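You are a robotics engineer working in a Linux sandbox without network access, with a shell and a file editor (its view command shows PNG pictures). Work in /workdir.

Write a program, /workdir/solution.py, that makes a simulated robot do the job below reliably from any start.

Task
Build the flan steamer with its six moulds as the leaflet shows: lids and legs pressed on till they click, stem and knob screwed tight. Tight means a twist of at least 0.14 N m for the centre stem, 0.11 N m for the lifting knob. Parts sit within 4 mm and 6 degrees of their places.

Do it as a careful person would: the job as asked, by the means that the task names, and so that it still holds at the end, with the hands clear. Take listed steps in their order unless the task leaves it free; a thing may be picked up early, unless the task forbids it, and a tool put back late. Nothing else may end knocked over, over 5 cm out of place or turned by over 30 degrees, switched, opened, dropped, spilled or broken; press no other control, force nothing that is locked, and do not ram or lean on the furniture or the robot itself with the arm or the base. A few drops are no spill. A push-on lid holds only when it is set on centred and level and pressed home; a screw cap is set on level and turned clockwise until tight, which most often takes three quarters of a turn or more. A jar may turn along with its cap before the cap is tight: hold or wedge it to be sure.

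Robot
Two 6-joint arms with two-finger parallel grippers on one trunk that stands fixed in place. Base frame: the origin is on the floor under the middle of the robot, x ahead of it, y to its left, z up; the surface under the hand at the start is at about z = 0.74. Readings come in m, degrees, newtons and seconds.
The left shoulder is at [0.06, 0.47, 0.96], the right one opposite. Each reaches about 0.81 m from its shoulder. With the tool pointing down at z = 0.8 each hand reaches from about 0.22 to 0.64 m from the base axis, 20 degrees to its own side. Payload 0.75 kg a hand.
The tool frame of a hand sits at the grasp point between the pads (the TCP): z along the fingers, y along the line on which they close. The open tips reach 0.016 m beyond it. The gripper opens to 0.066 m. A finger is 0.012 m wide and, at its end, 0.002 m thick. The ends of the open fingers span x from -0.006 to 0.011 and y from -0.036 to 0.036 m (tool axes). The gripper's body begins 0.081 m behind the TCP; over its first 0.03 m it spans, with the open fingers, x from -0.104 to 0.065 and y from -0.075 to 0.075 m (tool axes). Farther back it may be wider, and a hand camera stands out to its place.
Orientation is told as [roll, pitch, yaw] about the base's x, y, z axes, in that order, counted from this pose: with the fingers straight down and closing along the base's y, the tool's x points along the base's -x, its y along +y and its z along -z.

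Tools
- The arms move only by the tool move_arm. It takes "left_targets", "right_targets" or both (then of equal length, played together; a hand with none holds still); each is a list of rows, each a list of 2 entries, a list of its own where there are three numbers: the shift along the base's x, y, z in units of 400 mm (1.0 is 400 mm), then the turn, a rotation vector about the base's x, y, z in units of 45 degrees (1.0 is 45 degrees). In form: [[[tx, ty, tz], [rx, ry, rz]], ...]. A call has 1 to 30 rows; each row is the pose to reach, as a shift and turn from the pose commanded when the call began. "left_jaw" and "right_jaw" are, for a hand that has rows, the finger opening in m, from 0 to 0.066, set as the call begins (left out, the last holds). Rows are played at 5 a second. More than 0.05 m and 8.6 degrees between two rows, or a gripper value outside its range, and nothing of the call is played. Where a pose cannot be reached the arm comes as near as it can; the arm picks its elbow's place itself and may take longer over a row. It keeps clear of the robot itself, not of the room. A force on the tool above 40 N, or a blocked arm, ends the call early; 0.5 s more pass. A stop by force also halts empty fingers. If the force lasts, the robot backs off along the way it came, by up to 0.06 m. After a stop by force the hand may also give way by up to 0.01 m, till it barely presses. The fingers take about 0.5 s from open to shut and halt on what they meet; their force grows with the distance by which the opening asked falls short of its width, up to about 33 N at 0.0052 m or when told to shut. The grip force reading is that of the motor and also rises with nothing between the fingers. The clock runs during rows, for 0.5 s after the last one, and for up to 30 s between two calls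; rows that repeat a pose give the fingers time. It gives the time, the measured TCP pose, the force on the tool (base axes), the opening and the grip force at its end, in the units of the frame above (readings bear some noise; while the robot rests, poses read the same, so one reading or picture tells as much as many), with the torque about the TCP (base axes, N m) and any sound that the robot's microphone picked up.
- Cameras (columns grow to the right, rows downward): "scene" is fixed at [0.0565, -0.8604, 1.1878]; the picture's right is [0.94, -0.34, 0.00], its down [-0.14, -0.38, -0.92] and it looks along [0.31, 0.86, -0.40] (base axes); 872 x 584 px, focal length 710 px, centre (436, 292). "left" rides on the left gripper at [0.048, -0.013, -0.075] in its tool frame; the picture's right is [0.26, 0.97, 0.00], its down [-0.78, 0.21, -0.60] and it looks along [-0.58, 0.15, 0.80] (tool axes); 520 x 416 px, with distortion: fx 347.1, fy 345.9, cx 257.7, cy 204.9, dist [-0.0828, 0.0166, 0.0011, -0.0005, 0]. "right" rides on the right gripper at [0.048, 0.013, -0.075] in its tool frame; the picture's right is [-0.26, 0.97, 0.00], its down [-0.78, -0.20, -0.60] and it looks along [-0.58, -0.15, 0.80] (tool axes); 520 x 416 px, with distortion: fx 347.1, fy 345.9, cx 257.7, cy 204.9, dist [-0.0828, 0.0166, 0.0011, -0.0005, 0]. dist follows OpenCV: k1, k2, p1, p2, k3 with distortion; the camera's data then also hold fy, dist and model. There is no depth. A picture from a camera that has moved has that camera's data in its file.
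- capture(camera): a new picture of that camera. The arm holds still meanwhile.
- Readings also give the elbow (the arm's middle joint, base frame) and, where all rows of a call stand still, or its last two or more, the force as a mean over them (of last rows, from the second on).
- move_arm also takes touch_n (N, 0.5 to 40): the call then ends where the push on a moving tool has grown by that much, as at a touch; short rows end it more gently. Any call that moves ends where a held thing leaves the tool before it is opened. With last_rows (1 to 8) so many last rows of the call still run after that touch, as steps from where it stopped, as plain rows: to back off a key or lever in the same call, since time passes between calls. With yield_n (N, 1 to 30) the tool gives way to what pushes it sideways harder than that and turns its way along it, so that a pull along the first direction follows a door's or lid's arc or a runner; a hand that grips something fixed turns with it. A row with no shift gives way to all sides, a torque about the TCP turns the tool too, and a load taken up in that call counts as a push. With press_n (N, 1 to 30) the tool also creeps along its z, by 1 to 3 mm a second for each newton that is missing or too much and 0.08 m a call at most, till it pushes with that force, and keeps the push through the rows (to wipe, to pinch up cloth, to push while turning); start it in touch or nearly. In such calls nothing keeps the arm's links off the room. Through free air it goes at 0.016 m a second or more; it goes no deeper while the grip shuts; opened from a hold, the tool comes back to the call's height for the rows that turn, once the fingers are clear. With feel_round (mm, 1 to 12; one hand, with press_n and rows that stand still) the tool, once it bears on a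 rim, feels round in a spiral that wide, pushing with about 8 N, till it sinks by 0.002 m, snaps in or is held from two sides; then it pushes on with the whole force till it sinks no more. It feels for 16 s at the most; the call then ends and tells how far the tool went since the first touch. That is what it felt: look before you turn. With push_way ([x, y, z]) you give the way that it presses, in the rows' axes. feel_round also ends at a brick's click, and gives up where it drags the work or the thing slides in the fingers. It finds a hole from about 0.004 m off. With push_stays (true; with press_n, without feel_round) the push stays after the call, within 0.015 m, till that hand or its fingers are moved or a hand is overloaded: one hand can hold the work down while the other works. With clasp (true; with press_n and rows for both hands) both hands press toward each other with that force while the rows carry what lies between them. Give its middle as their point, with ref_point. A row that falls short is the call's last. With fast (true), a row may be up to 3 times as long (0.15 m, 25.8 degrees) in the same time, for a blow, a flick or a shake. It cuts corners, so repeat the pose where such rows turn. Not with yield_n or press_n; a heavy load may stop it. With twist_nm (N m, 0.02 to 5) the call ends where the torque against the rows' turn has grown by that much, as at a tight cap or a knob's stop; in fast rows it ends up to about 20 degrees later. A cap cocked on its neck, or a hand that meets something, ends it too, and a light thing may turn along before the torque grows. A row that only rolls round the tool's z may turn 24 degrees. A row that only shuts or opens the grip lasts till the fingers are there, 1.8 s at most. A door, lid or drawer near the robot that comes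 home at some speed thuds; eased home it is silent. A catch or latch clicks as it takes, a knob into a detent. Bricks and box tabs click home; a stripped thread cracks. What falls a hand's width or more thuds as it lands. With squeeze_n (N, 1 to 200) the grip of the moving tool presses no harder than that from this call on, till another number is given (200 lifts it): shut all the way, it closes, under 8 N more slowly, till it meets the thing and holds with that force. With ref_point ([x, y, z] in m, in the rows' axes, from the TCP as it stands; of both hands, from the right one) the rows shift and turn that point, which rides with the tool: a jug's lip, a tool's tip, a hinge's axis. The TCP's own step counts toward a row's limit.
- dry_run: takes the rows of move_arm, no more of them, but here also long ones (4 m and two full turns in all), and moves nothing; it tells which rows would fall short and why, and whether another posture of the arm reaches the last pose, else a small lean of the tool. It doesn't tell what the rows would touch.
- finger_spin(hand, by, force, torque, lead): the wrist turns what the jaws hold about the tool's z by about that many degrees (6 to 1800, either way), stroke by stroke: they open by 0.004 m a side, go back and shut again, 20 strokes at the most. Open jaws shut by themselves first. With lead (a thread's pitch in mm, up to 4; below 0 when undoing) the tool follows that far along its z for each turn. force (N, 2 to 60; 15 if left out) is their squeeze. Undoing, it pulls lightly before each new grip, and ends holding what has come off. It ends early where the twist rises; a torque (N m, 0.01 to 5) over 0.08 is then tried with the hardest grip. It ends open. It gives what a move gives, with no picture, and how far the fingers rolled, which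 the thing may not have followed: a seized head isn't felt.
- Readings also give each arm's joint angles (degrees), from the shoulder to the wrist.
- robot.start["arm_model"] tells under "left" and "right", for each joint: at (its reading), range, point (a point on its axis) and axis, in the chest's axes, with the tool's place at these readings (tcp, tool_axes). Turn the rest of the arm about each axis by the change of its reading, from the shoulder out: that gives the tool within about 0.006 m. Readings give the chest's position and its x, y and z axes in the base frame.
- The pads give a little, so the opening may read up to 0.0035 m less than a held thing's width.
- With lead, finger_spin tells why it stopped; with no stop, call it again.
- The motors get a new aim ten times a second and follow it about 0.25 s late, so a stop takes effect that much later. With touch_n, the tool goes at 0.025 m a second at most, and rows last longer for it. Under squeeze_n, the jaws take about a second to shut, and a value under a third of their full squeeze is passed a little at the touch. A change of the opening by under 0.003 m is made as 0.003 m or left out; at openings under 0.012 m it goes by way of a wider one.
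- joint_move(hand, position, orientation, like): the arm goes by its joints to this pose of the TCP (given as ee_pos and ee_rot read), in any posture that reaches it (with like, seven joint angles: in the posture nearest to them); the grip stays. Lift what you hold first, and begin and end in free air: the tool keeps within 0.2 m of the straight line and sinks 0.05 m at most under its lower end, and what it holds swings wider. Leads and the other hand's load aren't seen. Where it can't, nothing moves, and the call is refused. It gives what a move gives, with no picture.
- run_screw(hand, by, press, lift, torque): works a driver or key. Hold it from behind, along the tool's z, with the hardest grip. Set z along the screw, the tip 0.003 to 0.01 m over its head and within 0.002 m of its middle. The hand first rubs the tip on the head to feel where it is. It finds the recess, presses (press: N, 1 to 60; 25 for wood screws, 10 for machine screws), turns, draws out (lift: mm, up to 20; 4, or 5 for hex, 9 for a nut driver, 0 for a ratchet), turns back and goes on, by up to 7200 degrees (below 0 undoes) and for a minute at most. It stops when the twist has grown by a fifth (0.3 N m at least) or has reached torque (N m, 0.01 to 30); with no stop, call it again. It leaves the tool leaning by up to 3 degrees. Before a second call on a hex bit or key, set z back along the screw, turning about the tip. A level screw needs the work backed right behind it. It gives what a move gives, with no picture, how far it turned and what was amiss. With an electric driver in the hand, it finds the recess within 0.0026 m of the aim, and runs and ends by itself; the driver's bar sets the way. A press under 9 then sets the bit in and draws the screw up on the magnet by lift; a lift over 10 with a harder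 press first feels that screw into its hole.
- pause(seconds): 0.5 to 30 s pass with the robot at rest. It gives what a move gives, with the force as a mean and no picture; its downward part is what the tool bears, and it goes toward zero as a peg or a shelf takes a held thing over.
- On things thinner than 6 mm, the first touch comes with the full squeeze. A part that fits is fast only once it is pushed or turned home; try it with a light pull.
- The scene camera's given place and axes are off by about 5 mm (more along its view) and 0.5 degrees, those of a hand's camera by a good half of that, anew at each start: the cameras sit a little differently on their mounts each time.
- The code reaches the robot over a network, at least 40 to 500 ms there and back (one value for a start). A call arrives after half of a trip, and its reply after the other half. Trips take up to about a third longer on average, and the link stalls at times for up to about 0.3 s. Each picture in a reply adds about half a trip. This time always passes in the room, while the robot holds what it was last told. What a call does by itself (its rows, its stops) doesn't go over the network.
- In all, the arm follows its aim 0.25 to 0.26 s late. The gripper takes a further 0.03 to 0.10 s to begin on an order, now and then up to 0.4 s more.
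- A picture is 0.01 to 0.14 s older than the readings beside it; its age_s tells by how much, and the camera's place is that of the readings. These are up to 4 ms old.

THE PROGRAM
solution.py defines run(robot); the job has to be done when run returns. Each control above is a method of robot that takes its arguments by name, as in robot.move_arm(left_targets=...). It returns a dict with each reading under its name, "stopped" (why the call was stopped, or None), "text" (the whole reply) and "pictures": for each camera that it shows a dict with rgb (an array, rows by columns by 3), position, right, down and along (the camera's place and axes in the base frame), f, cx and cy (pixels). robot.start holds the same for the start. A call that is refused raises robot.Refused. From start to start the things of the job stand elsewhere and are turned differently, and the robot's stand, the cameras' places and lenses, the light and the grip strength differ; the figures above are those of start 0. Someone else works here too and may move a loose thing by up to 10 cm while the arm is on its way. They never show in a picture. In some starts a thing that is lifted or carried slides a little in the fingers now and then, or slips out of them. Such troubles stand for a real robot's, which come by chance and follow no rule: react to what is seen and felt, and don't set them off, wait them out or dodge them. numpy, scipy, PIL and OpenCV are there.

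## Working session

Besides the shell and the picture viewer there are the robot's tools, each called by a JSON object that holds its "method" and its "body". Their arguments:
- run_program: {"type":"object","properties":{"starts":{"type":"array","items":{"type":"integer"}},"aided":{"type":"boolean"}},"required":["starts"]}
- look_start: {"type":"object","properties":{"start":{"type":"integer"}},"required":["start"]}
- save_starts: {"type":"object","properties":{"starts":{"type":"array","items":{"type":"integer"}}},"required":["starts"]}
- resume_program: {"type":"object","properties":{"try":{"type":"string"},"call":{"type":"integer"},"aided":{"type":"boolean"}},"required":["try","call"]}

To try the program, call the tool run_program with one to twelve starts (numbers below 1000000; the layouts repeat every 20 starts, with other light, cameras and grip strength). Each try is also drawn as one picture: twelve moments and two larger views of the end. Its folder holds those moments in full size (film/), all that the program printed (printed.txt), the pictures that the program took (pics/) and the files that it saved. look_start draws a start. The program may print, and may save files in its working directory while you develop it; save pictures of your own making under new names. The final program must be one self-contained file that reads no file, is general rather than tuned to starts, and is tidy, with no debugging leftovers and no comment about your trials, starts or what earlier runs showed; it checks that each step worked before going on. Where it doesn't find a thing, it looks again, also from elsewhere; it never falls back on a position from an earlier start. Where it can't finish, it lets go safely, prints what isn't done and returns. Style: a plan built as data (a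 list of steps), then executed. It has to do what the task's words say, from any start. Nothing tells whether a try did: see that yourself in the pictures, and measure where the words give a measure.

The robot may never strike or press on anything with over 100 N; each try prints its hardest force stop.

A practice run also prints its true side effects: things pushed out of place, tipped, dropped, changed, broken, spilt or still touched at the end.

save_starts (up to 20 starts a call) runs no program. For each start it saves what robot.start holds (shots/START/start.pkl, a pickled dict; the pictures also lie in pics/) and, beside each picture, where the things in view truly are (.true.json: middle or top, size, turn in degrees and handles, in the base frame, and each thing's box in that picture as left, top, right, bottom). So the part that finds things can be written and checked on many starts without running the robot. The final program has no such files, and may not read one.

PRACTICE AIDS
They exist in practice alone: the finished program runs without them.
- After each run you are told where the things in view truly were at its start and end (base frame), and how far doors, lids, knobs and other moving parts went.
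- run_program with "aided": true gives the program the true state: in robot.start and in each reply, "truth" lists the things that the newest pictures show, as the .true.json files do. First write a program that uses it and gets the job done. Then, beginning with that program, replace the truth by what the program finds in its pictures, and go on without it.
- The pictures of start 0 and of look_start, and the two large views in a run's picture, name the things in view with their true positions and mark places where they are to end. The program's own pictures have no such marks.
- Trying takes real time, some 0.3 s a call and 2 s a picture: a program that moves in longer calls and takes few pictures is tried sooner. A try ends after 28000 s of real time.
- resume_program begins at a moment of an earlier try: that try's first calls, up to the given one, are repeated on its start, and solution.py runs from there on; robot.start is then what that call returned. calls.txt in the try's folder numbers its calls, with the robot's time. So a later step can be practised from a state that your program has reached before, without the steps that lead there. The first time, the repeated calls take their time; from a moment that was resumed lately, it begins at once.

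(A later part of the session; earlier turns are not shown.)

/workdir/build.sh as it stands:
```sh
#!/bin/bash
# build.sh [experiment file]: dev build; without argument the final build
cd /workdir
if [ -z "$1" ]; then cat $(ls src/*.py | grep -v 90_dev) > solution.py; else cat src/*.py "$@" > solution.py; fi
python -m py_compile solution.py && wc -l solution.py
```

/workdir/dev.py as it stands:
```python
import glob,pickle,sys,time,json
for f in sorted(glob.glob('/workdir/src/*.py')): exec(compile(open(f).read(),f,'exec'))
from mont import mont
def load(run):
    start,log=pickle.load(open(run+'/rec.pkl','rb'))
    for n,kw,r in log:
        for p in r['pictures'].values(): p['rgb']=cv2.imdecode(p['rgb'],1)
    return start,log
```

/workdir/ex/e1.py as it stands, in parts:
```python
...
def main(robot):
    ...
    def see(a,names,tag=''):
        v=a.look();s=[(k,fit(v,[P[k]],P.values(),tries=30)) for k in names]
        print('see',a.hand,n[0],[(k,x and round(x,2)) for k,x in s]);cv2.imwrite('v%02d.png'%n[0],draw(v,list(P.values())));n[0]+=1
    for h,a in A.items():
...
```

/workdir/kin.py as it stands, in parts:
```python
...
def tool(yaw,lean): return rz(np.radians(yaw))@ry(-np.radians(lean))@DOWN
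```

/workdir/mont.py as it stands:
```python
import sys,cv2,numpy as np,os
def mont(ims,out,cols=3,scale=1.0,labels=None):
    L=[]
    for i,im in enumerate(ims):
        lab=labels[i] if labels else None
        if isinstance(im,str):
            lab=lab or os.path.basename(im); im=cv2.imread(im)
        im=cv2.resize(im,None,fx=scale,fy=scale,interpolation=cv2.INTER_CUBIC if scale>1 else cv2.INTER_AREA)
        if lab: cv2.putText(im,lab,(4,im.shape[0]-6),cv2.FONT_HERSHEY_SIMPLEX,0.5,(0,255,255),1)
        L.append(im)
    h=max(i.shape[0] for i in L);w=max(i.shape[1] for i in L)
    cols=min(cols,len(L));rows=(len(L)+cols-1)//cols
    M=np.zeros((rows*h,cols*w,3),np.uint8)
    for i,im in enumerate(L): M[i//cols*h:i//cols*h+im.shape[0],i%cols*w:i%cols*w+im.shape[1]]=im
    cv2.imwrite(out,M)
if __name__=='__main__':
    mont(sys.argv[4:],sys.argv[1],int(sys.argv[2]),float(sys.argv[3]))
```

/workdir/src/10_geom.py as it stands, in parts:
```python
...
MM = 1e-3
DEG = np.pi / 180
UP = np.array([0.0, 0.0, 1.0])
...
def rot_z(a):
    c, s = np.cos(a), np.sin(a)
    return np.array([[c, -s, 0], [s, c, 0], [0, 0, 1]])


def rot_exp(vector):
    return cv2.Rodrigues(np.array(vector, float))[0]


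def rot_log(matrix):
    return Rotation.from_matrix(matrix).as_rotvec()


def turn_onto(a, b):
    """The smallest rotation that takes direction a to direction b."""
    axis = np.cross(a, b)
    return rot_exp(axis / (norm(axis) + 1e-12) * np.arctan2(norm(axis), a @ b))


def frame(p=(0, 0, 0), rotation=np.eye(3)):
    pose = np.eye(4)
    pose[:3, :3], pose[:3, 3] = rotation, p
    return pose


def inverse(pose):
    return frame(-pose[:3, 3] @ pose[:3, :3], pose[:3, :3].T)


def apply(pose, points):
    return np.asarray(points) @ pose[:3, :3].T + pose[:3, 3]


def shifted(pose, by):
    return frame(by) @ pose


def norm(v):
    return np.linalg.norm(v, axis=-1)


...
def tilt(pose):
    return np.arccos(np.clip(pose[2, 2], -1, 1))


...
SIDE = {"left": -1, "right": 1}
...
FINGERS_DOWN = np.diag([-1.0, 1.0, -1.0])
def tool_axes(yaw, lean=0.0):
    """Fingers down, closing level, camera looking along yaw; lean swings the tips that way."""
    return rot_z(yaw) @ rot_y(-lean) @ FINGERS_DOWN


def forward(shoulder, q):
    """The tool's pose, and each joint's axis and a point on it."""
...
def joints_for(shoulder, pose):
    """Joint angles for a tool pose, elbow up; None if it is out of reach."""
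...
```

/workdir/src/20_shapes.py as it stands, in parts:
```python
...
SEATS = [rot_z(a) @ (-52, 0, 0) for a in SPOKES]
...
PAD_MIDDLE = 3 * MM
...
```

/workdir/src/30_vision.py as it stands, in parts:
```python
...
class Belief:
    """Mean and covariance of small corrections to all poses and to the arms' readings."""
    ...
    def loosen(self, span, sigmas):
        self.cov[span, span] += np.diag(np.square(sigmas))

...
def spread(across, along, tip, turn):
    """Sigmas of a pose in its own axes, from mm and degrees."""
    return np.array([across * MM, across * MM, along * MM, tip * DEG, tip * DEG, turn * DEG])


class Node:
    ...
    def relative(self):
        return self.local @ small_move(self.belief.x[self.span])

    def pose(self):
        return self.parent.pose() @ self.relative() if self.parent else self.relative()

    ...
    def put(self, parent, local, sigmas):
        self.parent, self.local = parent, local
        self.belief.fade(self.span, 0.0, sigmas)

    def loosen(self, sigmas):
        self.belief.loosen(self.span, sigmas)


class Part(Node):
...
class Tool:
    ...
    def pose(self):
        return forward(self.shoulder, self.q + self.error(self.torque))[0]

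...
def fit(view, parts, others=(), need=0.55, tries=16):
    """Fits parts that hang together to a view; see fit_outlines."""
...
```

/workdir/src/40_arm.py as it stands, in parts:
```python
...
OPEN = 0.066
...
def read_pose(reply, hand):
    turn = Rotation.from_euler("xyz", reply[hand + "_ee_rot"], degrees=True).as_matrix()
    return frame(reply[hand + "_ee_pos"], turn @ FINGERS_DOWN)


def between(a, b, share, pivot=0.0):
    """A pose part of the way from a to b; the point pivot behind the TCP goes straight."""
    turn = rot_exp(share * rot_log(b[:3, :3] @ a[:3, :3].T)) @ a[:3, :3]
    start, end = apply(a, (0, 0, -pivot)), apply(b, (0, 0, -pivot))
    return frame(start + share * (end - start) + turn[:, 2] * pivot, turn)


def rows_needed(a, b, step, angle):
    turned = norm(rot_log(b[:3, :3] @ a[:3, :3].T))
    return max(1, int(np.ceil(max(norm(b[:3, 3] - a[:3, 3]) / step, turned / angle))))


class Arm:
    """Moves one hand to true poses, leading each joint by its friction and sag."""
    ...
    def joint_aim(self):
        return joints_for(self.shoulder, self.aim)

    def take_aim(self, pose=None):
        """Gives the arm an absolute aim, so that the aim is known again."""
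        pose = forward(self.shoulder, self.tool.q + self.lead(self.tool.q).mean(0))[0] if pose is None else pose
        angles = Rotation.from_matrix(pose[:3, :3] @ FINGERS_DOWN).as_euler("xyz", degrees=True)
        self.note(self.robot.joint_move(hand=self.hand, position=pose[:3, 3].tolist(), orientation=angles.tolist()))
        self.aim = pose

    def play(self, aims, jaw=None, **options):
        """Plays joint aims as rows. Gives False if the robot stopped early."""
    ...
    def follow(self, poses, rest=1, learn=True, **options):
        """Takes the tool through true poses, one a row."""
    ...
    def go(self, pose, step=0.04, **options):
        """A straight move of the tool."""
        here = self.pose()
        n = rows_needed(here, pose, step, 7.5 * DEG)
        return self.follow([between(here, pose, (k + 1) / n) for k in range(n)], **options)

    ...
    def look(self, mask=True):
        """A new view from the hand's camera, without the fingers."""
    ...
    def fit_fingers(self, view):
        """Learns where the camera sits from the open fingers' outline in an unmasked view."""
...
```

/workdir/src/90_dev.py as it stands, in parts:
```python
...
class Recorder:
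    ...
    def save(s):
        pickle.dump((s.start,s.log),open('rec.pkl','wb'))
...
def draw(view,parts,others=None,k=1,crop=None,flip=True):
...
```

```bash
cd /workdir; cat > a3.py <<'E'
from dev import *
def aims(run,h):
    start,log=pickle.load(open(run+'/rec.pkl','rb'));sh=np.array([.06,-.47*SIDE[h],.96]);aim=read_pose(start,h);out=[]
    for n,kw,r in log:
        if n=='joint_move' and kw['hand']==h: aim=frame(kw['position'],Rotation.from_euler('xyz',kw['orientation'],degrees=True).as_matrix()@FINGERS_DOWN)
        elif n=='move_arm' and h+'_targets' in kw:
            t=kw[h+'_targets'][-1];aim=frame(aim[:3,3]+.4*np.array(t[0]),rot_exp(np.array(t[1])*45*DEG)@aim[:3,:3])
        else: continue
        p=read_pose(r,h);q=joints_for(sh,p);_,ax,pt=forward(sh,q)
        tau=(ax*(np.cross(p[:3,3]-pt,r[h+'_force'])+r[h+'_moment'])).sum(1)
        out.append((q,joints_for(sh,aim),tau,aim,r))
    return out
if __name__=='__main__':
  O=aims('runs/006_start0','right');last=None
  for q,a,tau,aim,r in O:
    if last: print('da',(a-last[1])/DEG,'dq',(q-last[0])/DEG,'a-q',(a-q)/DEG,'tau',tau)
    last=q,a
E
python a3.py; cat runs/006_start0/calls.txt | head -20; python - <<'E'
import pickle
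L=pickle.load(open('/workdir/runs/005_start0/log.pkl','rb'));print(type(L),len(L));print(L[45] if isinstance(L,list) else L.keys())
E
```

```text
da [ -1.56  20.5    0.91   0.13 -22.01 -56.59] dq [ -1.36  19.32   1.56  -0.12 -22.09 -56.05] a-q [-0.21  0.01 -1.09  0.25  0.08 -0.55] tau [-0.04  0.56  2.31 -0.06  1.7  -0.03]
da [ -0.99   3.45   7.45   3.02 -10.22  32.39] dq [-1.07  4.08  5.93  3.13 -9.46 31.6 ] a-q [-0.12 -0.62  0.44  0.14 -0.68  0.24] tau [ 0.16 -0.78 -0.43 -0.01  0.12 -0.05]
da [  1.41   4.48  -2.71   0.24 -13.22 -29.68] dq [  1.18   4.19  -1.53   0.19 -13.71 -29.08] a-q [ 0.11 -0.33 -0.74  0.19 -0.19 -0.36] tau [0.07 0.36 2.07 0.02 1.49 0.05]
da [-0.32 -2.57 -0.55 -0.14  1.12  0.02] dq [-0.01 -0.17 -0.73 -0.04  0.99  0.06] a-q [-0.2  -2.73 -0.56  0.09 -0.06 -0.4 ] tau [ 0.66  2.07  1.28  0.06  0.12 -0.04]
da [-0.02 -0.05  1.17 -0.38 -0.48 -0.02] dq [-0.24 -0.25  0.67  0.08 -0.5  -0.31] a-q [ 0.02 -2.53 -0.06 -0.37 -0.04 -0.11] tau [ 0.4  -0.77 -2.99  0.17 -1.81 -0.  ]
da [ 0.32  2.33 -1.02 -0.    0.36  0.59] dq [ 0.13  0.06 -0.09 -0.38  0.02  0.26] a-q [ 0.21 -0.25 -0.99  0.01  0.31  0.22] tau [-0.15  1.21  2.94 -0.15  1.66 -0.01]
da [-0.61 -2.83  1.5   0.44  0.05 -0.91] dq [-0.27 -0.28  0.21  0.28  0.49 -0.42] a-q [-0.13 -2.8   0.29  0.17 -0.13 -0.28] tau [ 0.05 -0.25 -2.91  0.01 -2.13 -0.02]
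da [ 0.35 -0.08  0.07 -0.01 -0.35  0.59] dq [ 0.09 -0.22  0.26  0.02 -0.33 -0.03] a-q [ 0.13 -2.66  0.1   0.14 -0.15  0.34] tau [-0.16 -0.66 -3.14 -0.04 -1.94 -0.04]
da [-0.33  2.38 -1.06 -0.29  0.01  0.  ] dq [-0.15  0.04 -0.07 -0.05 -0.18  0.27] a-q [-0.05 -0.33 -0.89 -0.1   0.05  0.08] tau [-0.13  0.75  2.6  -0.04  1.55  0.02]
da [-0.27  2.1  -3.    0.35  1.11 -0.85] dq [-0.08  1.96 -2.76 -0.04  0.72 -0.41] a-q [-0.24 -0.18 -1.13  0.29  0.44 -0.35] tau [ 0.59  0.88  2.83  0.13  1.71 -0.02]
da [-0.04  0.05 -0.1   0.    0.15 -0.01] dq [-0.01  0.06 -0.13 -0.    0.07 -0.01] a-q [-0.27 -0.2  -1.1   0.29  0.52 -0.35] tau [-0.08  0.81  2.43 -0.08  1.43  0.03]
da [-0.    0.02 -0.05  0.02  0.12  0.  ] dq [-0.14  0.36 -0.71  0.1   0.87 -0.16] a-q [-0.13 -0.53 -0.44  0.21 -0.22 -0.19] tau [ 0.12  0.77  2.79 -0.02  1.71  0.02]
da [ 0.75 -3.9   3.82 -0.4  -1.68  0.94] dq [ 0.52 -1.65  3.05 -0.07 -1.32  0.49] a-q [ 0.11 -2.78  0.33 -0.12 -0.58  0.26] tau [-0.62 -0.46 -2.98 -0.08 -1.94  0.01]
da [-0.37 -0.04  0.07  0.   -0.16  0.04] dq [-0.2  -0.21  0.44  0.01 -0.53  0.07] a-q [-0.06 -2.6  -0.03 -0.13 -0.21  0.23] tau [ 0.2  -0.39 -2.75  0.06 -1.75 -0.04]
da [ 0.34  2.49 -1.04 -0.    0.46  0.01] dq [ 0.18  0.23 -0.2  -0.05  0.06  0.21] a-q [ 0.1  -0.34 -0.88 -0.08  0.18  0.03] tau [-0.09  1.3   3.17 -0.    1.86  0.05]
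da [ 0.36 -2.84  2.16 -0.09 -1.26  0.43] dq [ 0.37 -0.39  0.76 -0.08 -0.29  0.39] a-q [ 0.1  -2.8   0.52 -0.09 -0.78  0.07] tau [ 0.32 -0.31 -2.79  0.24 -1.82  0.05]
da [-0.32 -0.04  0.16  0.32 -0.2  -0.55] dq [ 0.   -0.26  0.64  0.06 -0.78 -0.17] a-q [-0.22 -2.58  0.03  0.16 -0.2  -0.32] tau [ 0.15  0.01 -2.68  0.08 -1.81 -0.  ]
da [-0.    2.47 -1.11 -0.32  0.63  0.5 ] dq [ 0.01  0.08 -0.07 -0.18  0.08  0.32] a-q [-0.23 -0.19 -1.01  0.03  0.35 -0.14] tau [-0.18  0.04  2.07 -0.06  1.52  0.01]
da [ 0.05 -2.72  1.63  0.31 -0.88 -0.43] dq [-0.   -0.27  0.37 -0.   -0.01 -0.  ] a-q [-0.18 -2.63  0.25  0.33 -0.52 -0.57] tau [-0.17  0.02 -2.66 -0.   -1.84 -0.  ]
da [ 0.31  2.49  0.03  0.03 -0.06 -0.09] dq [-0.01  0.1   0.37  0.38 -0.54 -0.66] a-q [ 0.14 -0.24 -0.1  -0.02 -0.04  0.  ] tau [-0.49 -0.93 -0.77 -0.16 -0.13 -0.02]
da [-0.   -0.   -1.11 -0.34  0.66  0.58] dq [ 0.02  0.19 -0.41 -0.15  0.62  0.04] a-q [ 0.12 -0.44 -0.79 -0.22 -0.    0.54] tau [-0.47  0.45  1.82 -0.12  1.18  0.03]
da [ 0.08  0.41 -0.65 -0.06  0.2   0.24] dq [ 0.1   0.45 -0.91 -0.28  0.33  0.77] a-q [ 0.1  -0.48 -0.53 -0.   -0.13  0.01] tau [-0.17  0.9   2.46 -0.04  1.37  0.01]
da [-0.31 -2.47  1.07  0.29 -0.42 -0.56] dq [-0.05 -0.18  0.24  0.15 -0.15 -0.15] a-q [-0.16 -2.77  0.3   0.14 -0.39 -0.4 ] tau [ 0.11  0.35 -1.86  0.13 -1.51  0.03]
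da [ 0.31 -0.03  0.04  0.   -0.05 -0.06] dq [ 0.02 -0.38  0.55  0.12 -0.45 -0.46] a-q [ 0.13 -2.42 -0.22  0.03  0.02 -0.  ] tau [-0.21 -0.08 -2.56 -0.07 -1.7  -0.04]
da [-0.65  2.46 -1.24 -0.15  0.67 -0.26] dq [-0.32  0.35 -0.74 -0.09  0.79 -0.22] a-q [-0.21 -0.31 -0.72 -0.03 -0.11 -0.04] tau [0.53 0.5  2.7  0.17 1.67 0.05]
da [-0.01  0.01  0.01  0.23 -0.32  0.38] dq [-0.01 -0.02  0.01 -0.02 -0.4   0.19] a-q [-0.2  -0.28 -0.73  0.22 -0.03  0.16] tau [-0.02  0.19  1.09 -0.07  0.75 -0.03]
da [-0.   -0.   -0.   -0.    0.23 -0.38] dq [-0.14  0.07 -0.06  0.25 -0.1  -0.1 ] a-q [-0.06 -0.35 -0.67 -0.03  0.29 -0.12] tau [-0.33 -0.45 -0.6  -0.04 -0.17  0.01]
1 0.9 s joint_move
2 1.1 s capture
3 2.5 s joint_move
4 2.7 s capture
5 5.3 s move_arm
6 5.5 s capture
7 9.3 s move_arm
8 9.6 s capture
9 12.5 s move_arm
10 12.7 s capture
11 15.2 s move_arm
12 15.4 s capture
13 17.4 s move_arm
14 19.2 s move_arm
15 21.0 s move_arm
16 22.3 s move_arm
17 23.6 s move_arm
18 25.1 s move_arm
19 26.8 s move_arm
20 28.4 s move_arm
<class 'list'> 109
('right', 'p3', array([1.08913265e+00, 7.55945040e-01, 1.41624302e+00, 3.11325548e-18,
       9.69404598e-01, 4.19350980e-02]), {'stopped': None, 'text': "t: 55.5\nleft_ee_pos: [0.3297, 0.2504, 0.9921]\nleft_ee_rot: [-0.1, 1.3, -34.7]\nleft_force: [1.4, -0.6, -0.7]\nleft_mean force: [1.0, -0.71, -0.31]\nleft_moment: [0.04, -0.01, 0.01]\nleft_grip_width: 0.066\nleft_gripper_force: 0.0\nleft_joint angles: [39.0, 0.1, 0.0, 103.1, 0.2, 78.1, 4.3]\nleft_elbow: [0.107, 0.4322, 1.2599]\nright_ee_pos: [0.2892, -0.0326, 0.7642]\nright_ee_rot: [0.0, 0.7, 60.0]\nright_force: [0.3, 0.3, 2.1]\nright_mean force: [0.25, 0.68, 2.42]\nright_moment: [-0.17, 0.04, -0.01]\nright_grip_width: 0.0\nright_gripper_force: 25.5\nright_joint angles: [62.3, 43.7, 0.0, 81.2, 0.1, 55.9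, 2.3]\nright_elbow: [0.176, -0.248, 1.136]\nright joints allow a turn about the tool's z of: [170.0, -170.0]\nchest position: [0.0001, 0.0, 0.9599]\nchest axes: [[1.0, 0.0, 0.0], [0.0, 1.0, 0.0], [0.0, 0.0, 1.0]]", 't': 55.5, 'left_ee_pos': [0.3297, 0.2504, 0.9921], 'left_ee_rot': [-0.1, 1.3, -34.7], 'left_force': [1.4, -0.6, -0.7], 'left_mean force': [1.0, -0.71, -0.31], 'left_moment': [0.04, -0.01, 0.01], 'left_grip_width': 0.066, 'left_gripper_force': 0.0, 'left_joint angles': [39.0, 0.1, 0.0, 103.1, 0.2, 78.1, 4.3], 'left_elbow': [0.107, 0.4322, 1.2599], 'right_ee_pos': [0.2892, -0.0326, 0.7642], 'right_ee_rot': [0.0, 0.7, 60.0], 'right_force': [0.3, 0.3, 2.1], 'right_mean force': [0.25, 0.68, 2.42], 'right_moment': [-0.17, 0.04, -0.01], 'right_grip_width': 0.0, 'right_gripper_force': 25.5, 'right_joint angles': [62.3, 43.7, 0.0, 81.2, 0.1, 55.9, 2.3], 'right_elbow': [0.176, -0.248, 1.136], "right joints allow a turn about the tool's z of": [170.0, -170.0], 'chest position': [0.0001, 0.0, 0.9599], 'chest axes': [[1.0, 0.0, 0.0], [0.0, 1.0, 0.0], [0.0, 0.0, 1.0]]})
```

```bash
cd /workdir; cat > ex/lib.py <<'E'
def known0(B):
    P={'base':Part(B,'base',frame((.4226,-.0401,.74),rot_z(-12*DEG)),spread(3,.3,.05,2)),'shelf':Part(B,'shelf',frame((.453,-.261,.744)),spread(3,.3,.05,2))}
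    for k,L in dict(mould=[(475,245),(475,155),(375,245),(375,155)],lid=[(298,337),(273,245),(273,153),(286,-220),(287,-312),(287,-404)],leg=[(509,-379),(475,-423),(439,-379)]).items():
        for i,(x,y) in enumerate(L): P[k+str(i)]=Part(B,k,frame((x*MM,y*MM,.744)),spread(3,.3,.05,.01))
    P['stem']=Part(B,'stem',frame((.3895,-.424,.744)),spread(3,.3,.05,.01));P['knob']=Part(B,'knob',frame((.368,-.362,.744),rot_z(22.5*DEG)),spread(3,.3,.05,10))
    return P
def err(a,goal):
    p=a.pose();return 'dp %s dr %s'%((p[:3,3]-goal[:3,3])/MM,rot_log(p[:3,:3]@goal[:3,:3].T)/DEG)
def run(robot):
    robot=Recorder(robot)
    try: main(robot)
    except Exception: traceback.print_exc()
    robot.save()
E
cat > ex/e2.py <<'E'
def main(robot):
    B=Belief();a=Arm(robot,B,'right');a.take_aim()
    g0=frame((.33,-.05,.85),tool_axes(55*DEG));a.go(g0)
    rng=np.random.default_rng(0)
    for mode in range(3):
        print('mode',mode)
        aim=a.joint_aim()
        for k in range(12):
            d=np.array([1,1,-1,1,1,1])*(1 if k<6 else -1)*rng.uniform(.1,.5,6)*DEG*(4 if k%6==0 else 1)
            aim=aim+d;e=np.array([0,.15*DEG*(-1 if k<6 else 1),0,0,0,0])
            rows=[aim]*5 if mode==0 else [aim,aim+e,aim,aim+e,aim] if mode==1 else [aim,aim+2*e,aim]
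            q=a.tool.q;a.play(rows);print('d',d/DEG,'dq',(a.tool.q-q)/DEG,'a-q',(aim-a.tool.q)/DEG)
E
./build.sh ex/lib.py ex/e2.py
```

```text
766 solution.py
```

{"method": "run_program", "body": {"starts": [0], "aided": true}}

```text
start 0: the program ran to its end; ended at 62 s after 38 calls; force stops 0; side effects: none; picture: runs/007_start0/film.png
truly, at the start (base frame, m): steamer base middle [0.423, -0.04, 0.753], turned -102.0 degrees; pudding mould middle [0.644, 0.351, 0.761], turned 42.0 degrees; pudding mould middle [0.475, 0.245, 0.765], turned -90.0 degrees; pudding mould middle [0.475, 0.155, 0.765], turned -90.0 degrees; pudding mould middle [0.342, 0.427, 0.761], turned 44.0 degrees; pudding mould middle [0.375, 0.245, 0.765], turned -90.0 degrees; pudding mould middle [0.375, 0.155, 0.765], turned -90.0 degrees; steamer shelf middle [0.453, -0.261, 0.756], turned -90.0 degrees; mould lid middle [0.298, 0.337, 0.755], turned -13.0 degrees; mould lid middle [0.273, 0.245, 0.755], turned -90.0 degrees; mould lid middle [0.273, 0.153, 0.755], turned -90.0 degrees; mould lid middle [0.286, -0.22, 0.755], turned -90.0 degrees; mould lid middle [0.287, -0.312, 0.755], turned -90.0 degrees; mould lid middle [0.287, -0.404, 0.755], turned -90.0 degrees; shelf leg middle [0.509, -0.379, 0.782], turned -90.0 degrees; shelf leg middle [0.475, -0.423, 0.782], turned -90.0 degrees
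truly, at the end (base frame, m): steamer base middle [0.423, -0.04, 0.753], turned -102.0 degrees; pudding mould middle [0.644, 0.351, 0.761], turned 42.0 degrees; pudding mould middle [0.475, 0.245, 0.765], turned -90.0 degrees; pudding mould middle [0.475, 0.155, 0.765], turned -90.0 degrees; pudding mould middle [0.342, 0.427, 0.761], turned 44.0 degrees; pudding mould middle [0.375, 0.245, 0.765], turned -90.0 degrees; pudding mould middle [0.375, 0.155, 0.765], turned -90.0 degrees; steamer shelf middle [0.453, -0.261, 0.756], turned -90.0 degrees; mould lid middle [0.298, 0.337, 0.755], turned -13.0 degrees; mould lid middle [0.273, 0.245, 0.755], turned -90.0 degrees; mould lid middle [0.273, 0.153, 0.755], turned -90.0 degrees; mould lid middle [0.286, -0.22, 0.755], turned -90.0 degrees; mould lid middle [0.287, -0.312, 0.755], turned -90.0 degrees; mould lid middle [0.287, -0.404, 0.755], turned -90.0 degrees; shelf leg middle [0.509, -0.379, 0.782], turned -90.0 degrees; shelf leg middle [0.475, -0.423, 0.782], turned -90.0 degrees
  -0.28 -0.61  0.04  0.37  0.27]
d [ 0.16  0.49 -0.46  0.43  0.29  0.19] dq [ 0.17  0.7  -0.52  0.56  0.56  0.39] a-q [ 0.09 -0.49 -0.54 -0.09  0.1   0.07]
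d [ 0.42  0.47 -0.21  0.32  0.28  0.47] dq [ 0.44  0.28 -0.07 -0.03  0.19  0.35] a-q [ 0.07 -0.3  -0.68  0.26  0.19  0.19]
d [-0.46 -1.57  1.38 -0.45 -1.55 -0.43] dq [-0.33 -0.03  0.85  0.03 -1.41 -0.3 ] a-q [-0.06 -1.83 -0.15 -0.22  0.05  0.06]
d [-0.4  -0.31  0.47 -0.13 -0.44 -0.13] dq [-0.41 -0.07  0.18 -0.03 -0.1  -0.4 ] a-q [-0.05 -2.07  0.14 -0.32 -0.28  0.34]
d [-0.24 -0.27  0.49 -0.32 -0.2  -0.2 ] dq [-0.12  0.01  0.51 -0.62 -0.25  0.1 ] a-q [-0.18 -2.36  0.12 -0.02 -0.23  0.04]
d [-0.46 -0.19  0.15 -0.22 -0.33 -0.32] dq [-0.6  -0.04  0.03 -0.03  0.02 -0.39] a-q [-0.03 -2.51  0.24 -0.2  -0.59  0.11]
d [-0.42 -0.32  0.22 -0.27 -0.43 -0.35] dq [-0.34 -0.1   0.13 -0.4  -0.59 -0.1 ] a-q [-0.12 -2.73  0.33 -0.07 -0.42 -0.14]
d [-0.48 -0.25  0.32 -0.34 -0.44 -0.16] dq [-0.5  -0.28  0.55 -0.27 -0.64 -0.21] a-q [-0.1  -2.7   0.1  -0.13 -0.22 -0.09]
mode 2
d [ 1.05  1.86 -0.47  1.72  1.06  1.73] dq [ 0.77  0.01 -0.03  1.5   0.53  1.31] a-q [ 0.18 -0.85 -0.34  0.09  0.31  0.32]
d [ 0.1   0.25 -0.13  0.36  0.21  0.38] dq [ 0.28  0.02 -0.08  0.05  0.73  0.78] a-q [ 0.01 -0.62 -0.4   0.4  -0.21 -0.08]
d [ 0.48  0.15 -0.45  0.12  0.25  0.27] dq [ 0.48  0.01 -0.02  0.23 -0.13  0.29] a-q [ 0.01 -0.48 -0.83  0.3   0.17 -0.09]
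d [ 0.3   0.49 -0.41  0.22  0.21  0.45] dq [ 0.18  0.21 -0.42  0.47  0.23  0.22] a-q [ 0.12 -0.2  -0.81  0.05  0.15  0.13]
d [ 0.45  0.3  -0.24  0.5   0.23  0.17] dq [ 0.4   0.33 -0.15  0.61  0.13 -0.02] a-q [ 0.18 -0.23 -0.9  -0.06  0.24  0.32]
d [ 0.45  0.42 -0.37  0.48  0.47  0.4 ] dq [ 0.64  0.37 -0.31 -0.07  0.42  0.68] a-q [-0.01 -0.18 -0.96  0.49  0.29  0.04]
d [-1.78 -0.8   0.63 -1.47 -1.54 -0.67] dq [-1.8   0.07 -0.09 -0.78 -0.94 -0.66] a-q [ 0.02 -1.04 -0.24 -0.2  -0.31  0.03]
d [-0.26 -0.46  0.32 -0.33 -0.18 -0.31] dq [-0.22 -0.02  0.05 -0.3  -0.28 -0.42] a-q [-0.03 -1.49  0.03 -0.23 -0.21  0.14]
d [-0.31 -0.14  0.49 -0.33 -0.1  -0.41] dq [-0.2  -0.01  0.71 -0.52 -0.53 -0.03] a-q [-0.14 -1.62 -0.19 -0.04  0.22 -0.24]
d [-0.49 -0.34  0.23 -0.18 -0.37 -0.18] dq [-0.54 -0.02  0.18  0.07 -0.26 -0.38] a-q [-0.08 -1.94 -0.14 -0.28  0.11 -0.04]
d [-0.33 -0.34  0.48 -0.13 -0.3  -0.4 ] dq [-0.37  0.01  0.22 -0.01 -0.   -0.47] a-q [-0.04 -2.29  0.13 -0.4  -0.19  0.03]
d [-0.17 -0.26  0.13 -0.39 -0.14 -0.26] dq [-0.15 -0.01  0.44 -0.48 -0.46 -0.37] a-q [-0.06 -2.53 -0.18 -0.31  0.14  0.15]
```

```bash
cd /workdir; cat runs/007_start0/printed.txt | head -30
```

```text
mode 0
d [ 1.42  0.83 -0.47  0.43  1.7   1.86] dq [ 1.47  0.63 -0.21  0.42  0.96  1.21] a-q [ 0.16 -0.12 -1.09  0.1   0.55  0.23]
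d [ 0.34  0.39 -0.32  0.47  0.43  0.1 ] dq [ 0.31  0.55 -0.39  0.49  0.5   0.13] a-q [ 0.19 -0.28 -1.02  0.08  0.47  0.2 ]
d [ 0.44  0.11 -0.39  0.17  0.45  0.32] dq [ 0.52  0.29 -0.8  -0.06  0.9   0.46] a-q [ 0.11 -0.46 -0.61  0.32  0.01  0.06]
d [ 0.22  0.27 -0.11  0.15  0.37  0.36] dq [ 0.2   0.26 -0.1   0.49  0.3   0.23] a-q [ 0.13 -0.45 -0.62 -0.02  0.08  0.19]
d [ 0.35  0.25 -0.5   0.49  0.37  0.36] dq [ 0.42  0.12 -0.31  0.14  0.16  0.67] a-q [ 0.06 -0.32 -0.82  0.33  0.3  -0.12]
d [ 0.38  0.26 -0.15  0.39  0.31  0.22] dq [ 0.35  0.31 -0.21  0.49  0.46 -0.01] a-q [ 0.08 -0.38 -0.76  0.22  0.15  0.11]
d [-1.18 -1.82  1.89 -0.97 -1.31 -0.91] dq [-0.92  0.03  0.75 -0.58 -0.81 -0.64] a-q [-0.17 -2.23  0.39 -0.17 -0.35 -0.17]
d [-0.34 -0.24  0.26 -0.46 -0.19 -0.35] dq [-0.34 -0.12  0.32 -0.55 -0.16 -0.15] a-q [-0.17 -2.35  0.33 -0.07 -0.39 -0.37]
d [-0.13 -0.43  0.41 -0.2  -0.45 -0.12] dq [-0.18 -0.27  0.89 -0.37 -0.98 -0.26] a-q [-0.12 -2.5  -0.15  0.11  0.15 -0.23]
d [-0.23 -0.16  0.28 -0.42 -0.19 -0.12] dq [-0.3  -0.07  0.09 -0.01 -0.02 -0.2 ] a-q [-0.05 -2.59  0.04 -0.3  -0.03 -0.16]
d [-0.26 -0.18  0.14 -0.33 -0.22 -0.37] dq [-0.09 -0.11  0.1  -0.36 -0.06 -0.36] a-q [-0.22 -2.66  0.08 -0.27 -0.18 -0.17]
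d [-0.18 -0.48  0.25 -0.14 -0.35 -0.47] dq [-0.18 -0.34  0.04 -0.38 -0.09 -0.54] a-q [-0.22 -2.8   0.28 -0.03 -0.45 -0.1 ]
mode 1
d [ 1.1   1.93 -1.2   1.08  1.39  1.99] dq [ 0.86 -0.   -0.2   0.93  0.84  2.01] a-q [ 0.03 -0.86 -0.72  0.12  0.1  -0.12]
d [ 0.48  0.28 -0.4   0.3   0.31  0.41] dq [ 0.45  0.04 -0.37  0.22  0.21  0.27] a-q [ 0.06 -0.62 -0.76  0.19  0.21  0.02]
d [ 0.27  0.39 -0.38  0.47  0.15  0.39] dq [ 0.29  0.25 -0.72  0.57  0.51  0.4 ] a-q [ 0.04 -0.48 -0.42  0.1  -0.16  0.02]
d [ 0.47  0.49 -0.11  0.45  0.49  0.48] dq [ 0.41  0.29  0.09  0.5  -0.04  0.24] a-q [ 0.1  -0.28 -0.61  0.04  0.37  0.27]
d [ 0.16  0.49 -0.46  0.43  0.29  0.19] dq [ 0.17  0.7  -0.52  0.56  0.56  0.39] a-q [ 0.09 -0.49 -0.54 -0.09  0.1   0.07]
d [ 0.42  0.47 -0.21  0.32  0.28  0.47] dq [ 0.44  0.28 -0.07 -0.03  0.19  0.35] a-q [ 0.07 -0.3  -0.68  0.26  0.19  0.19]
d [-0.46 -1.57  1.38 -0.45 -1.55 -0.43] dq [-0.33 -0.03  0.85  0.03 -1.41 -0.3 ] a-q [-0.06 -1.83 -0.15 -0.22  0.05  0.06]
d [-0.4  -0.31  0.47 -0.13 -0.44 -0.13] dq [-0.41 -0.07  0.18 -0.03 -0.1  -0.4 ] a-q [-0.05 -2.07  0.14 -0.32 -0.28  0.34]
d [-0.24 -0.27  0.49 -0.32 -0.2  -0.2 ] dq [-0.12  0.01  0.51 -0.62 -0.25  0.1 ] a-q [-0.18 -2.36  0.12 -0.02 -0.23  0.04]
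d [-0.46 -0.19  0.15 -0.22 -0.33 -0.32] dq [-0.6  -0.04  0.03 -0.03  0.02 -0.39] a-q [-0.03 -2.51  0.24 -0.2  -0.59  0.11]
d [-0.42 -0.32  0.22 -0.27 -0.43 -0.35] dq [-0.34 -0.1   0.13 -0.4  -0.59 -0.1 ] a-q [-0.12 -2.73  0.33 -0.07 -0.42 -0.14]
d [-0.48 -0.25  0.32 -0.34 -0.44 -0.16] dq [-0.5  -0.28  0.55 -0.27 -0.64 -0.21] a-q [-0.1  -2.7   0.1  -0.13 -0.22 -0.09]
mode 2
d [ 1.05  1.86 -0.47  1.72  1.06  1.73] dq [ 0.77  0.01 -0.03  1.5   0.53  1.31] a-q [ 0.18 -0.85 -0.34  0.09  0.31  0.32]
d [ 0.1   0.25 -0.13  0.36  0.21  0.38] dq [ 0.28  0.02 -0.08  0.05  0.73  0.78] a-q [ 0.01 -0.62 -0.4   0.4  -0.21 -0.08]
d [ 0.48  0.15 -0.45  0.12  0.25  0.27] dq [ 0.48  0.01 -0.02  0.23 -0.13  0.29] a-q [ 0.01 -0.48 -0.83  0.3   0.17 -0.09]
```

```bash
cd /workdir; python - <<'E'
from dev import *
L=pickle.load(open('/workdir/runs/005_start0/log.pkl','rb'));sh=np.array([.06,-.47,.96])
for h,tag,a,r in L:
    if tag[0]=='p':
        p=read_pose(r,h);q=joints_for(sh,p);_,ax,pt=forward(sh,q);F=np.array(r['right_mean force'])
        tau=(ax*(np.cross(p[:3,3]-pt,F)+r[h+'_moment'])).sum(1)
        print(tag,p[:3,3]*1000,'a-q',(a-q)/DEG,'F',F,np.array(r[h+'_moment']),'tau',tau)
print(pt,p[:3,3])
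E
```

```text
p1 [289.4 -32.3 772.5] a-q [ 0.07 -0.41  0.01 -0.03 -0.3   0.09] F [0.12 1.2  2.24] [-0.16  0.03  0.01] tau [ 0.23 -1.16 -0.81  0.03 -0.06 -0.01]
p2 [289.3 -32.3 768.3] a-q [ 0.06 -0.43  0.   -0.03 -0.27  0.08] F [0.1  1.05 2.29] [-0.18  0.02  0.  ] tau [ 0.2  -1.15 -0.75  0.01 -0.02  0.  ]
p3 [289.2 -32.6 764.2] a-q [ 0.07 -0.39 -0.09 -0.03 -0.21  0.09] F [0.25 0.68 2.42] [-0.17  0.04 -0.01] tau [ 0.04 -1.17 -0.69 -0.01  0.03  0.01]
p4 [289.2 -32.7 760.1] a-q [ 0.08 -0.45  0.   -0.04 -0.35  0.1 ] F [0.55 1.16 2.34] [-0.14  0.08  0.01] tau [ 0.04 -1.25 -0.88  0.01 -0.09 -0.01]
p5 [289.  -33.  758.2] a-q [ 0.07 -0.16 -0.11 -0.04 -0.53  0.09] F [-0.72 -2.94  8.65] [-0.15  0.04  0.  ] tau [-0.36 -3.52 -0.83 -0.15  0.76  0.  ]
p6 [289.  -33.  758.1] a-q [ 0.07  0.3  -0.12 -0.04 -0.98  0.09] F [-2.81 -6.12 15.26] [-0.27  0.12  0.  ] tau [-0.17 -5.88 -0.86 -0.07  1.68  0.  ]
p7 [289.1 -32.9 758. ] a-q [ 0.08  0.73 -0.09 -0.04 -1.45  0.1 ] F [ -4.96 -10.07  20.57] [-0.34  0.13 -0.01] tau [-0.15 -7.52 -0.39 -0.07  2.66  0.01]
p8 [289.1 -32.9 758. ] a-q [ 0.07  1.26 -0.23 -0.03 -1.73  0.09] F [ -7.12 -13.67  26.79] [-0.38  0.17  0.  ] tau [-0.02 -9.69 -0.27 -0.03  3.56  0.  ]
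p7 [289.1 -32.9 758. ] a-q [ 0.07  0.79 -0.2  -0.03 -1.29  0.09] F [ -6.83 -13.36  24.9 ] [-0.15  0.04  0.02] tau [-0.06 -9.11 -0.23 -0.06  3.21 -0.02]
p6 [289.1 -32.9 758.1] a-q [ 0.08  0.27 -0.07 -0.04 -1.    0.1 ] F [-5.2  -9.88 19.01] [-0.04 -0.01  0.  ] tau [ 0.01 -7.1  -0.37 -0.02  2.31  0.  ]
p5 [289.  -33.  758.1] a-q [ 0.07 -0.17 -0.11 -0.04 -0.52  0.09] F [-3.1  -5.43 12.82] [ 0.   -0.02  0.01] tau [ 0.12 -5.07 -0.76  0.02  1.27 -0.01]
p4 [288.9 -33.  758.2] a-q [ 0.06 -0.61 -0.13 -0.04 -0.06  0.08] F [-1.35 -1.74  6.93] [ 0.07 -0.11  0.  ] tau [ 0.19 -3.09 -0.97  0.01  0.34  0.  ]
p3 [288.5 -33.7 758.4] a-q [ 0.06 -1.02 -0.18 -0.05  0.2   0.09] F [0.7  0.93 1.14] [ 0.15 -0.12  0.  ] tau [-0.09 -0.98 -0.89 -0.06 -0.41  0.  ]
[[ 0.06 -0.47  0.96]
 [ 0.06 -0.47  0.96]
 [ 0.18 -0.25  1.13]
 [ 0.29 -0.03  0.96]
 [ 0.29 -0.03  0.96]
 [ 0.29 -0.03  0.96]] [ 0.29 -0.03  0.76]
```

```bash
cd /workdir
cat > ex/sk.py <<'E'
STIFF=np.array([2.4,5,5,2.4,2.4,1])/DEG
GRIP=dict(base=23.5,mould=34,lid=20,leg=56,shelf=16,stem=128,knob=20)
PADP=np.array([PAD_MIDDLE,0,9*MM])
class Ex:
    def __init__(s,robot):
        s.robot=robot;s.B=Belief();s.A={h:Arm(robot,s.B,h) for h in SIDE};s.P=known0(s.B);s.n=0
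    def begin(s):
        for a in s.A.values():
            a.take_aim();print('fingers',a.fit_fingers(a.look(False)))
    def save(s,name):
        for a in s.A.values(): a.robot=None
        s.robot=None
        T=lambda n:None if n is None else ('tool',[h for h in SIDE if s.A[h].tool is n][0]) if isinstance(n,Tool) else ('part',[k for k in s.P if s.P[k] is n][0])
        pickle.dump(dict(x=s.B.x,cov=s.B.cov,P={k:(T(p.parent),p.local) for k,p in s.P.items()},A={h:(a.aim,a.mount,a.lead_trim) for h,a in s.A.items()}),open(name,'wb'))
    def restore(s,name):
        d=pickle.load(open(name,'rb'));s.B.x=d['x'];s.B.cov=d['cov']
        for k,(t,l) in d['P'].items(): s.P[k].local=l;s.P[k].parent=None if t is None else s.A[t[1]].tool if t[0]=='tool' else s.P[t[1]]
        for h,a in s.A.items(): a.aim,a.mount,a.lead_trim=d['A'][h];a.camera.local=a.mount
    def see(s,a,names,need=.55):
        v=a.look();r=[(k,fit(v,[s.P[k]],s.P.values(),need,tries=24)) for k in names]
        print(' see',s.n,' '.join('%s %s'%(k,x and '%.2f'%x) for k,x in r));cv2.imwrite('v%02d.png'%s.n,draw(v,list(s.P.values())));s.n+=1
    def travel(s,a,goal,z):
        here=a.pose();pts=[here,frame((*here[:2,3],max(z,here[2,3])),here[:3,:3]),frame((*goal[:2,3],max(z,goal[2,3])),goal[:3,:3]),goal];poses=[]
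        for p,q in zip(pts,pts[1:]):
            if norm((p-q)[:3].ravel())>1e-4:
                n=rows_needed(p,q,.035,7.5*DEG);poses+=[between(p,q,(k+1)/n) for k in range(n)]
        a.follow(poses,rest=2)
    def settle(s,a,goal,point=np.zeros(3),tol=.6*MM):
        for k in range(7):
            e=apply(a.pose(),point)-apply(goal,point)
            if norm(e[:2])<tol and abs(e[2])<2*MM: break
            a.go(goal,rest=1)
        print('  settle',k,e/MM)
    def pick(s,a,name,yaw,lean,z=.88,jaw=None,extra=()):
        p=s.P[name];ax=tool_axes(yaw,lean)
        g=lambda up:frame(apply(p.pose(),(0,0,GRIP[p.kind]*MM))-ax@PADP+up*MM*UP,ax)
        jaw=jaw or dict(base=.02,mould=.066,lid=.036,leg=.03,shelf=.038,stem=.042,knob=.058)[p.kind]
        a.play([a.joint_aim()],jaw=jaw)
        s.travel(a,g(50),z);s.see(a,[name,*extra]);a.go(g(28));s.see(a,[name]);s.settle(a,g(25))
        a.go(g(0),step=.008,rest=2);s.see(a,[name]);print('  at grasp',err(a,g(0)))
        a.play([a.joint_aim()]*3,jaw=0);print('  width',a.width,a.reply[a.hand+'_gripper_force'],a.force)
        rel=inverse(a.pose())@p.pose();rel[1,3]-=apply(rel,(0,0,GRIP[p.kind]*MM))[1]
        p.put(a.tool,rel,spread(1,1,1.5,1 if p.kind in('base','shelf','knob') else .01))
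        a.go(shifted(a.pose(),.02*UP),step=.008);s.see(a,[name]);print('  held',name,a.width,s.B.x[p.span]*[1e3,1e3,1e3,57,57,57])
    def goal(s,p,target,yaw,lean,up):
        rel=p.relative();ax=tool_axes(yaw,lean)
        if p.kind in('shelf',): return shifted(target,up*MM*UP)@inverse(rel)
        ax=turn_onto(ax@rel[:3,2],target[:3,2])@ax
        return frame(target[:3,3]+up*MM*UP-ax@rel[:3,3],ax)
    def press(s,a,top,step=4):
        q=a.tool.q;pose,ax,pt=forward(a.shoulder,q);per=(ax*np.cross(pose[:3,3]-pt,-UP)).sum(1)/STIFF;aim=a.joint_aim();p0=a.pose()[:3,3]
        for F in np.arange(step,top+.1,step):
            ok=a.play([aim+F*per]*2);print('  press',F,(a.pose()[:3,3]-p0)/MM,a.force,a.width)
            if not ok: a.take_aim();return
            if 'click' in a.reply['text']: break
        a.play([aim+F*per*k for k in (.6,.3,0,0)]);print('  relax',(a.pose()[:3,3]-p0)/MM,a.force)
    def place(s,a,name,on,local,yaw,lean,clear,z=.88,press=0,jaw=None,let=True,off=(0,0,0)):
        p=s.P[name];t=lambda:(s.P[on].pose() if on else np.eye(4))@local;g=lambda up:shifted(s.goal(p,t(),yaw,lean,up),np.array(off)*MM);names=[name]+([on] if on else [])
        s.travel(a,g(clear+20),z);s.see(a,names);a.go(g(clear+4));s.see(a,names);s.settle(a,g(clear+3),p.relative()[:3,3])
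        a.go(g(clear-1),step=.003,rest=2);print('  entering',(p.place()-t()[:3,3])/MM,a.force)
        a.go(g(-1),step=.003,rest=2);print('  down',(p.place()-t()[:3,3])/MM,a.force)
        if press: s.press(a,press)
        p.loosen(spread(.7,1.5,1,.01));s.see(a,names);print('  final',(p.place()-t()[:3,3])/MM,tilt(p.pose())/DEG)
        if let: s.release(a,name,on,local,jaw)
    def release(s,a,name,on,local,jaw=None):
        p=s.P[name];a.play([a.joint_aim()]*2,jaw=jaw or min(OPEN,a.width+.016))
        w=p.pose();p.put(s.P[on] if on else None,inverse(s.P[on].pose())@w if on else w,spread(1,1.5,1,1 if p.kind in('base','shelf','knob') else .01))
        a.go(shifted(a.pose(),.035*UP),step=.01);s.see(a,[name]+([on] if on else []));r=inverse(local)@p.relative();print('  placed',name,r[:3,3]/MM,tilt(r)/DEG)
E
cat > ex/e3.py <<'E'
def main(robot):
    s=Ex(robot);s.begin();L,R=s.A['left'],s.A['right'];P=s.P
    s.travel(L,frame((.33,.25,.95),tool_axes(-35*DEG)),.95);s.see(L,['mould0','mould1','mould2','mould3','lid1','lid2'])
    for p,yaw,lean in (((.38,-.1,.92),55,0),((.38,-.1,.86),0,0),((.38,-.06,.84),90,10)):
        R.go(frame(p,tool_axes(yaw*DEG,lean*DEG)));s.see(R,['base','shelf'])
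    s.pick(R,'base',50*DEG,0,z=.84)
    s.place(R,'base',None,frame((.30,-.02,.74)),50*DEG,0,2,z=.8)
    s.travel(R,frame((.3,-.25,.93),tool_axes(40*DEG)),.93)
    for p,yaw in (((.28,.05,.87),-60),((.3,.03,.85),-110)):
        s.travel(L,frame(p,tool_axes(yaw*DEG)),.87);s.see(L,['base'])
    s.pick(L,'mould3',-45*DEG,0)
    s.place(L,'mould3','base',frame(SEATS[1]*MM+(0,0,.0136)),-60*DEG,0,7)
    s.pick(L,'lid2',-45*DEG,0)
    s.place(L,'lid2','mould3',frame((0,0,.035)),-60*DEG,0,9,press=32)
    s.save('state.pkl')
E
./build.sh ex/lib.py ex/sk.py ex/e3.py
```

```text
837 solution.py
```

{"method": "run_program", "body": {"starts": [0], "aided": true}}

```text
start 0: the program ran to its end; ended at 74 s after 52 calls; force stops 0; side effects: flan mould5 is still touched; picture: runs/008_start0/film.png
truly, at the start (base frame, m): steamer base middle [0.423, -0.04, 0.753], turned -102.0 degrees; pudding mould middle [0.644, 0.351, 0.761], turned 42.0 degrees; pudding mould middle [0.475, 0.245, 0.765], turned -90.0 degrees; pudding mould middle [0.475, 0.155, 0.765], turned -90.0 degrees; pudding mould middle [0.342, 0.427, 0.761], turned 44.0 degrees; pudding mould middle [0.375, 0.245, 0.765], turned -90.0 degrees; pudding mould middle [0.375, 0.155, 0.765], turned -90.0 degrees; steamer shelf middle [0.453, -0.261, 0.756], turned -90.0 degrees; mould lid middle [0.298, 0.337, 0.755], turned -13.0 degrees; mould lid middle [0.273, 0.245, 0.755], turned -90.0 degrees; mould lid middle [0.273, 0.153, 0.755], turned -90.0 degrees; mould lid middle [0.286, -0.22, 0.755], turned -90.0 degrees; mould lid middle [0.287, -0.312, 0.755], turned -90.0 degrees; mould lid middle [0.287, -0.404, 0.755], turned -90.0 degrees; shelf leg middle [0.509, -0.379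, 0.782], turned -90.0 degrees; shelf leg middle [0.475, -0.423, 0.782], turned -90.0 degrees
truly, at the end (base frame, m): steamer base middle [0.301, -0.017, 0.753], turned -102.0 degrees; pudding mould middle [0.644, 0.351, 0.761], turned 42.0 degrees; pudding mould middle [0.475, 0.245, 0.765], turned -90.0 degrees; pudding mould middle [0.475, 0.155, 0.765], turned -90.0 degrees; pudding mould middle [0.342, 0.427, 0.761], turned 44.0 degrees; pudding mould middle [0.375, 0.245, 0.765], turned -90.0 degrees; pudding mould middle [0.376, 0.157, 0.784], turned -90.0 degrees; steamer shelf middle [0.453, -0.261, 0.756], turned -90.0 degrees; mould lid middle [0.298, 0.337, 0.755], turned -13.0 degrees; mould lid middle [0.273, 0.245, 0.755], turned -90.0 degrees; mould lid middle [0.273, 0.153, 0.755], turned -90.0 degrees; mould lid middle [0.286, -0.22, 0.755], turned -90.0 degrees; mould lid middle [0.287, -0.312, 0.755], turned -90.0 degrees; mould lid middle [0.287, -0.404, 0.755], turned -90.0 degrees; shelf leg middle [0.509, -0.379, 0.782], turned -90.0 degrees; shelf leg middle [0.475, -0.423, 0.782], turned -90.0 degrees
fingers 0.9802631578947368
fingers 0.9868421052631579
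 see 0 mould0 0.92 mould1 0.93 mould2 0.84 mould3 0.91 lid1 1.00 lid2 0.89
 see 1 base 0.86 shelf 0.87
 see 2 base 0.86 shelf 0.82
 see 3 base 0.84 shelf None
 see 4 base 0.88
 see 5 base 0.86
  settle 1 [ 0.07  0.15 -0.29]
 see 6 base 0.86
  at grasp dp [-0.62 -0.36 -0.43] dr [-0.4   0.18  0.05]
  width 0.005 32.7 [6. 7. 9.]
 see 7 base 0.83
  held base 0.005 [-0.13  0.19 -0.18  0.08  0.09  0.28]
 see 8 base 0.82
 see 9 base 0.80
  settle 1 [-0.16 -0.38 -1.64]
  entering [0.29 0.65 1.77] [-1.8 -4.  -1.7]
  down [0.45 1.28 0.48] [-1.4 -3.4  0.2]
 see 10 base 0.81
  final [0.29 1.45 0.46] 0.09775605380596815
 see 11 base 0.87
  placed base [0.38 1.43 0.55] 0.09523125732551281
 see 12 base 0.86
 see 13 base 0.80
 see 14 mould3 0.98
 see 15 mould3 0.96
  settle 3 [-0.02 -0.17  0.77]
 see 16 mould3 0.89
  at grasp dp [0.28 1.09 1.46] dr [-0.28 -0.17 -0.1 ]
  width 0.0513 33.0 [-0.4  0.8  7.4]
 see 17 mould3 0.90
  held mould3 0.0513 [ 0.62 -0.67  0.26 -0.12 -0.21 -0.  ]
Traceback (most recent call last):
  File "solution.py", line 752, in run
    try: main(robot)
         ~~~~^^^^^^^
  File "solution.py", line 834, in main
    s.place(L,'mould3','base',frame(SEATS[1]*MM+(0,0,.0136)),-60*DEG,0,7)
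    ~~~~~~~^^^^^^^^^^^^^^^^^^^^^^^^^^^^^^^^^^^^^^^^^^^^^^^^^^^^^^^^^^^^^^
  File "solution.py", line 813, in place
    s.travel(a,g(clear+20),z);s.see(a,names);a.go(g(clear+4));s.see(a,names);s.settle(a,g(clear+3),p.relative()[:3,3])
    ~~~~~~~~^^^^^^^^^^^^^^^^^
  File "solution.py", line 781, in travel
    a.follow(poses,rest=2)
    ~~~~~~~~^^^^^^^^^^^^^^
  File "solution.py", line 659, in follow
    raise Trouble("a place is out of reach")
<run_path>.Trouble: a place is out of reach
```

```bash
cd /workdir; ls runs/008_start0; python mont.py tmp/m.png 3 1 runs/008_start0/v{05,06,07,15,16,17}.png
```

```text
calls.txt
film
film.png
pics
printed.txt
rec.pkl
solution.py
v00.png
v01.png
v02.png
v03.png
v04.png
v05.png
v06.png
v07.png
v08.png
v09.png
v10.png
v11.png
v12.png
v13.png
v14.png
v15.png
v16.png
v17.png
```

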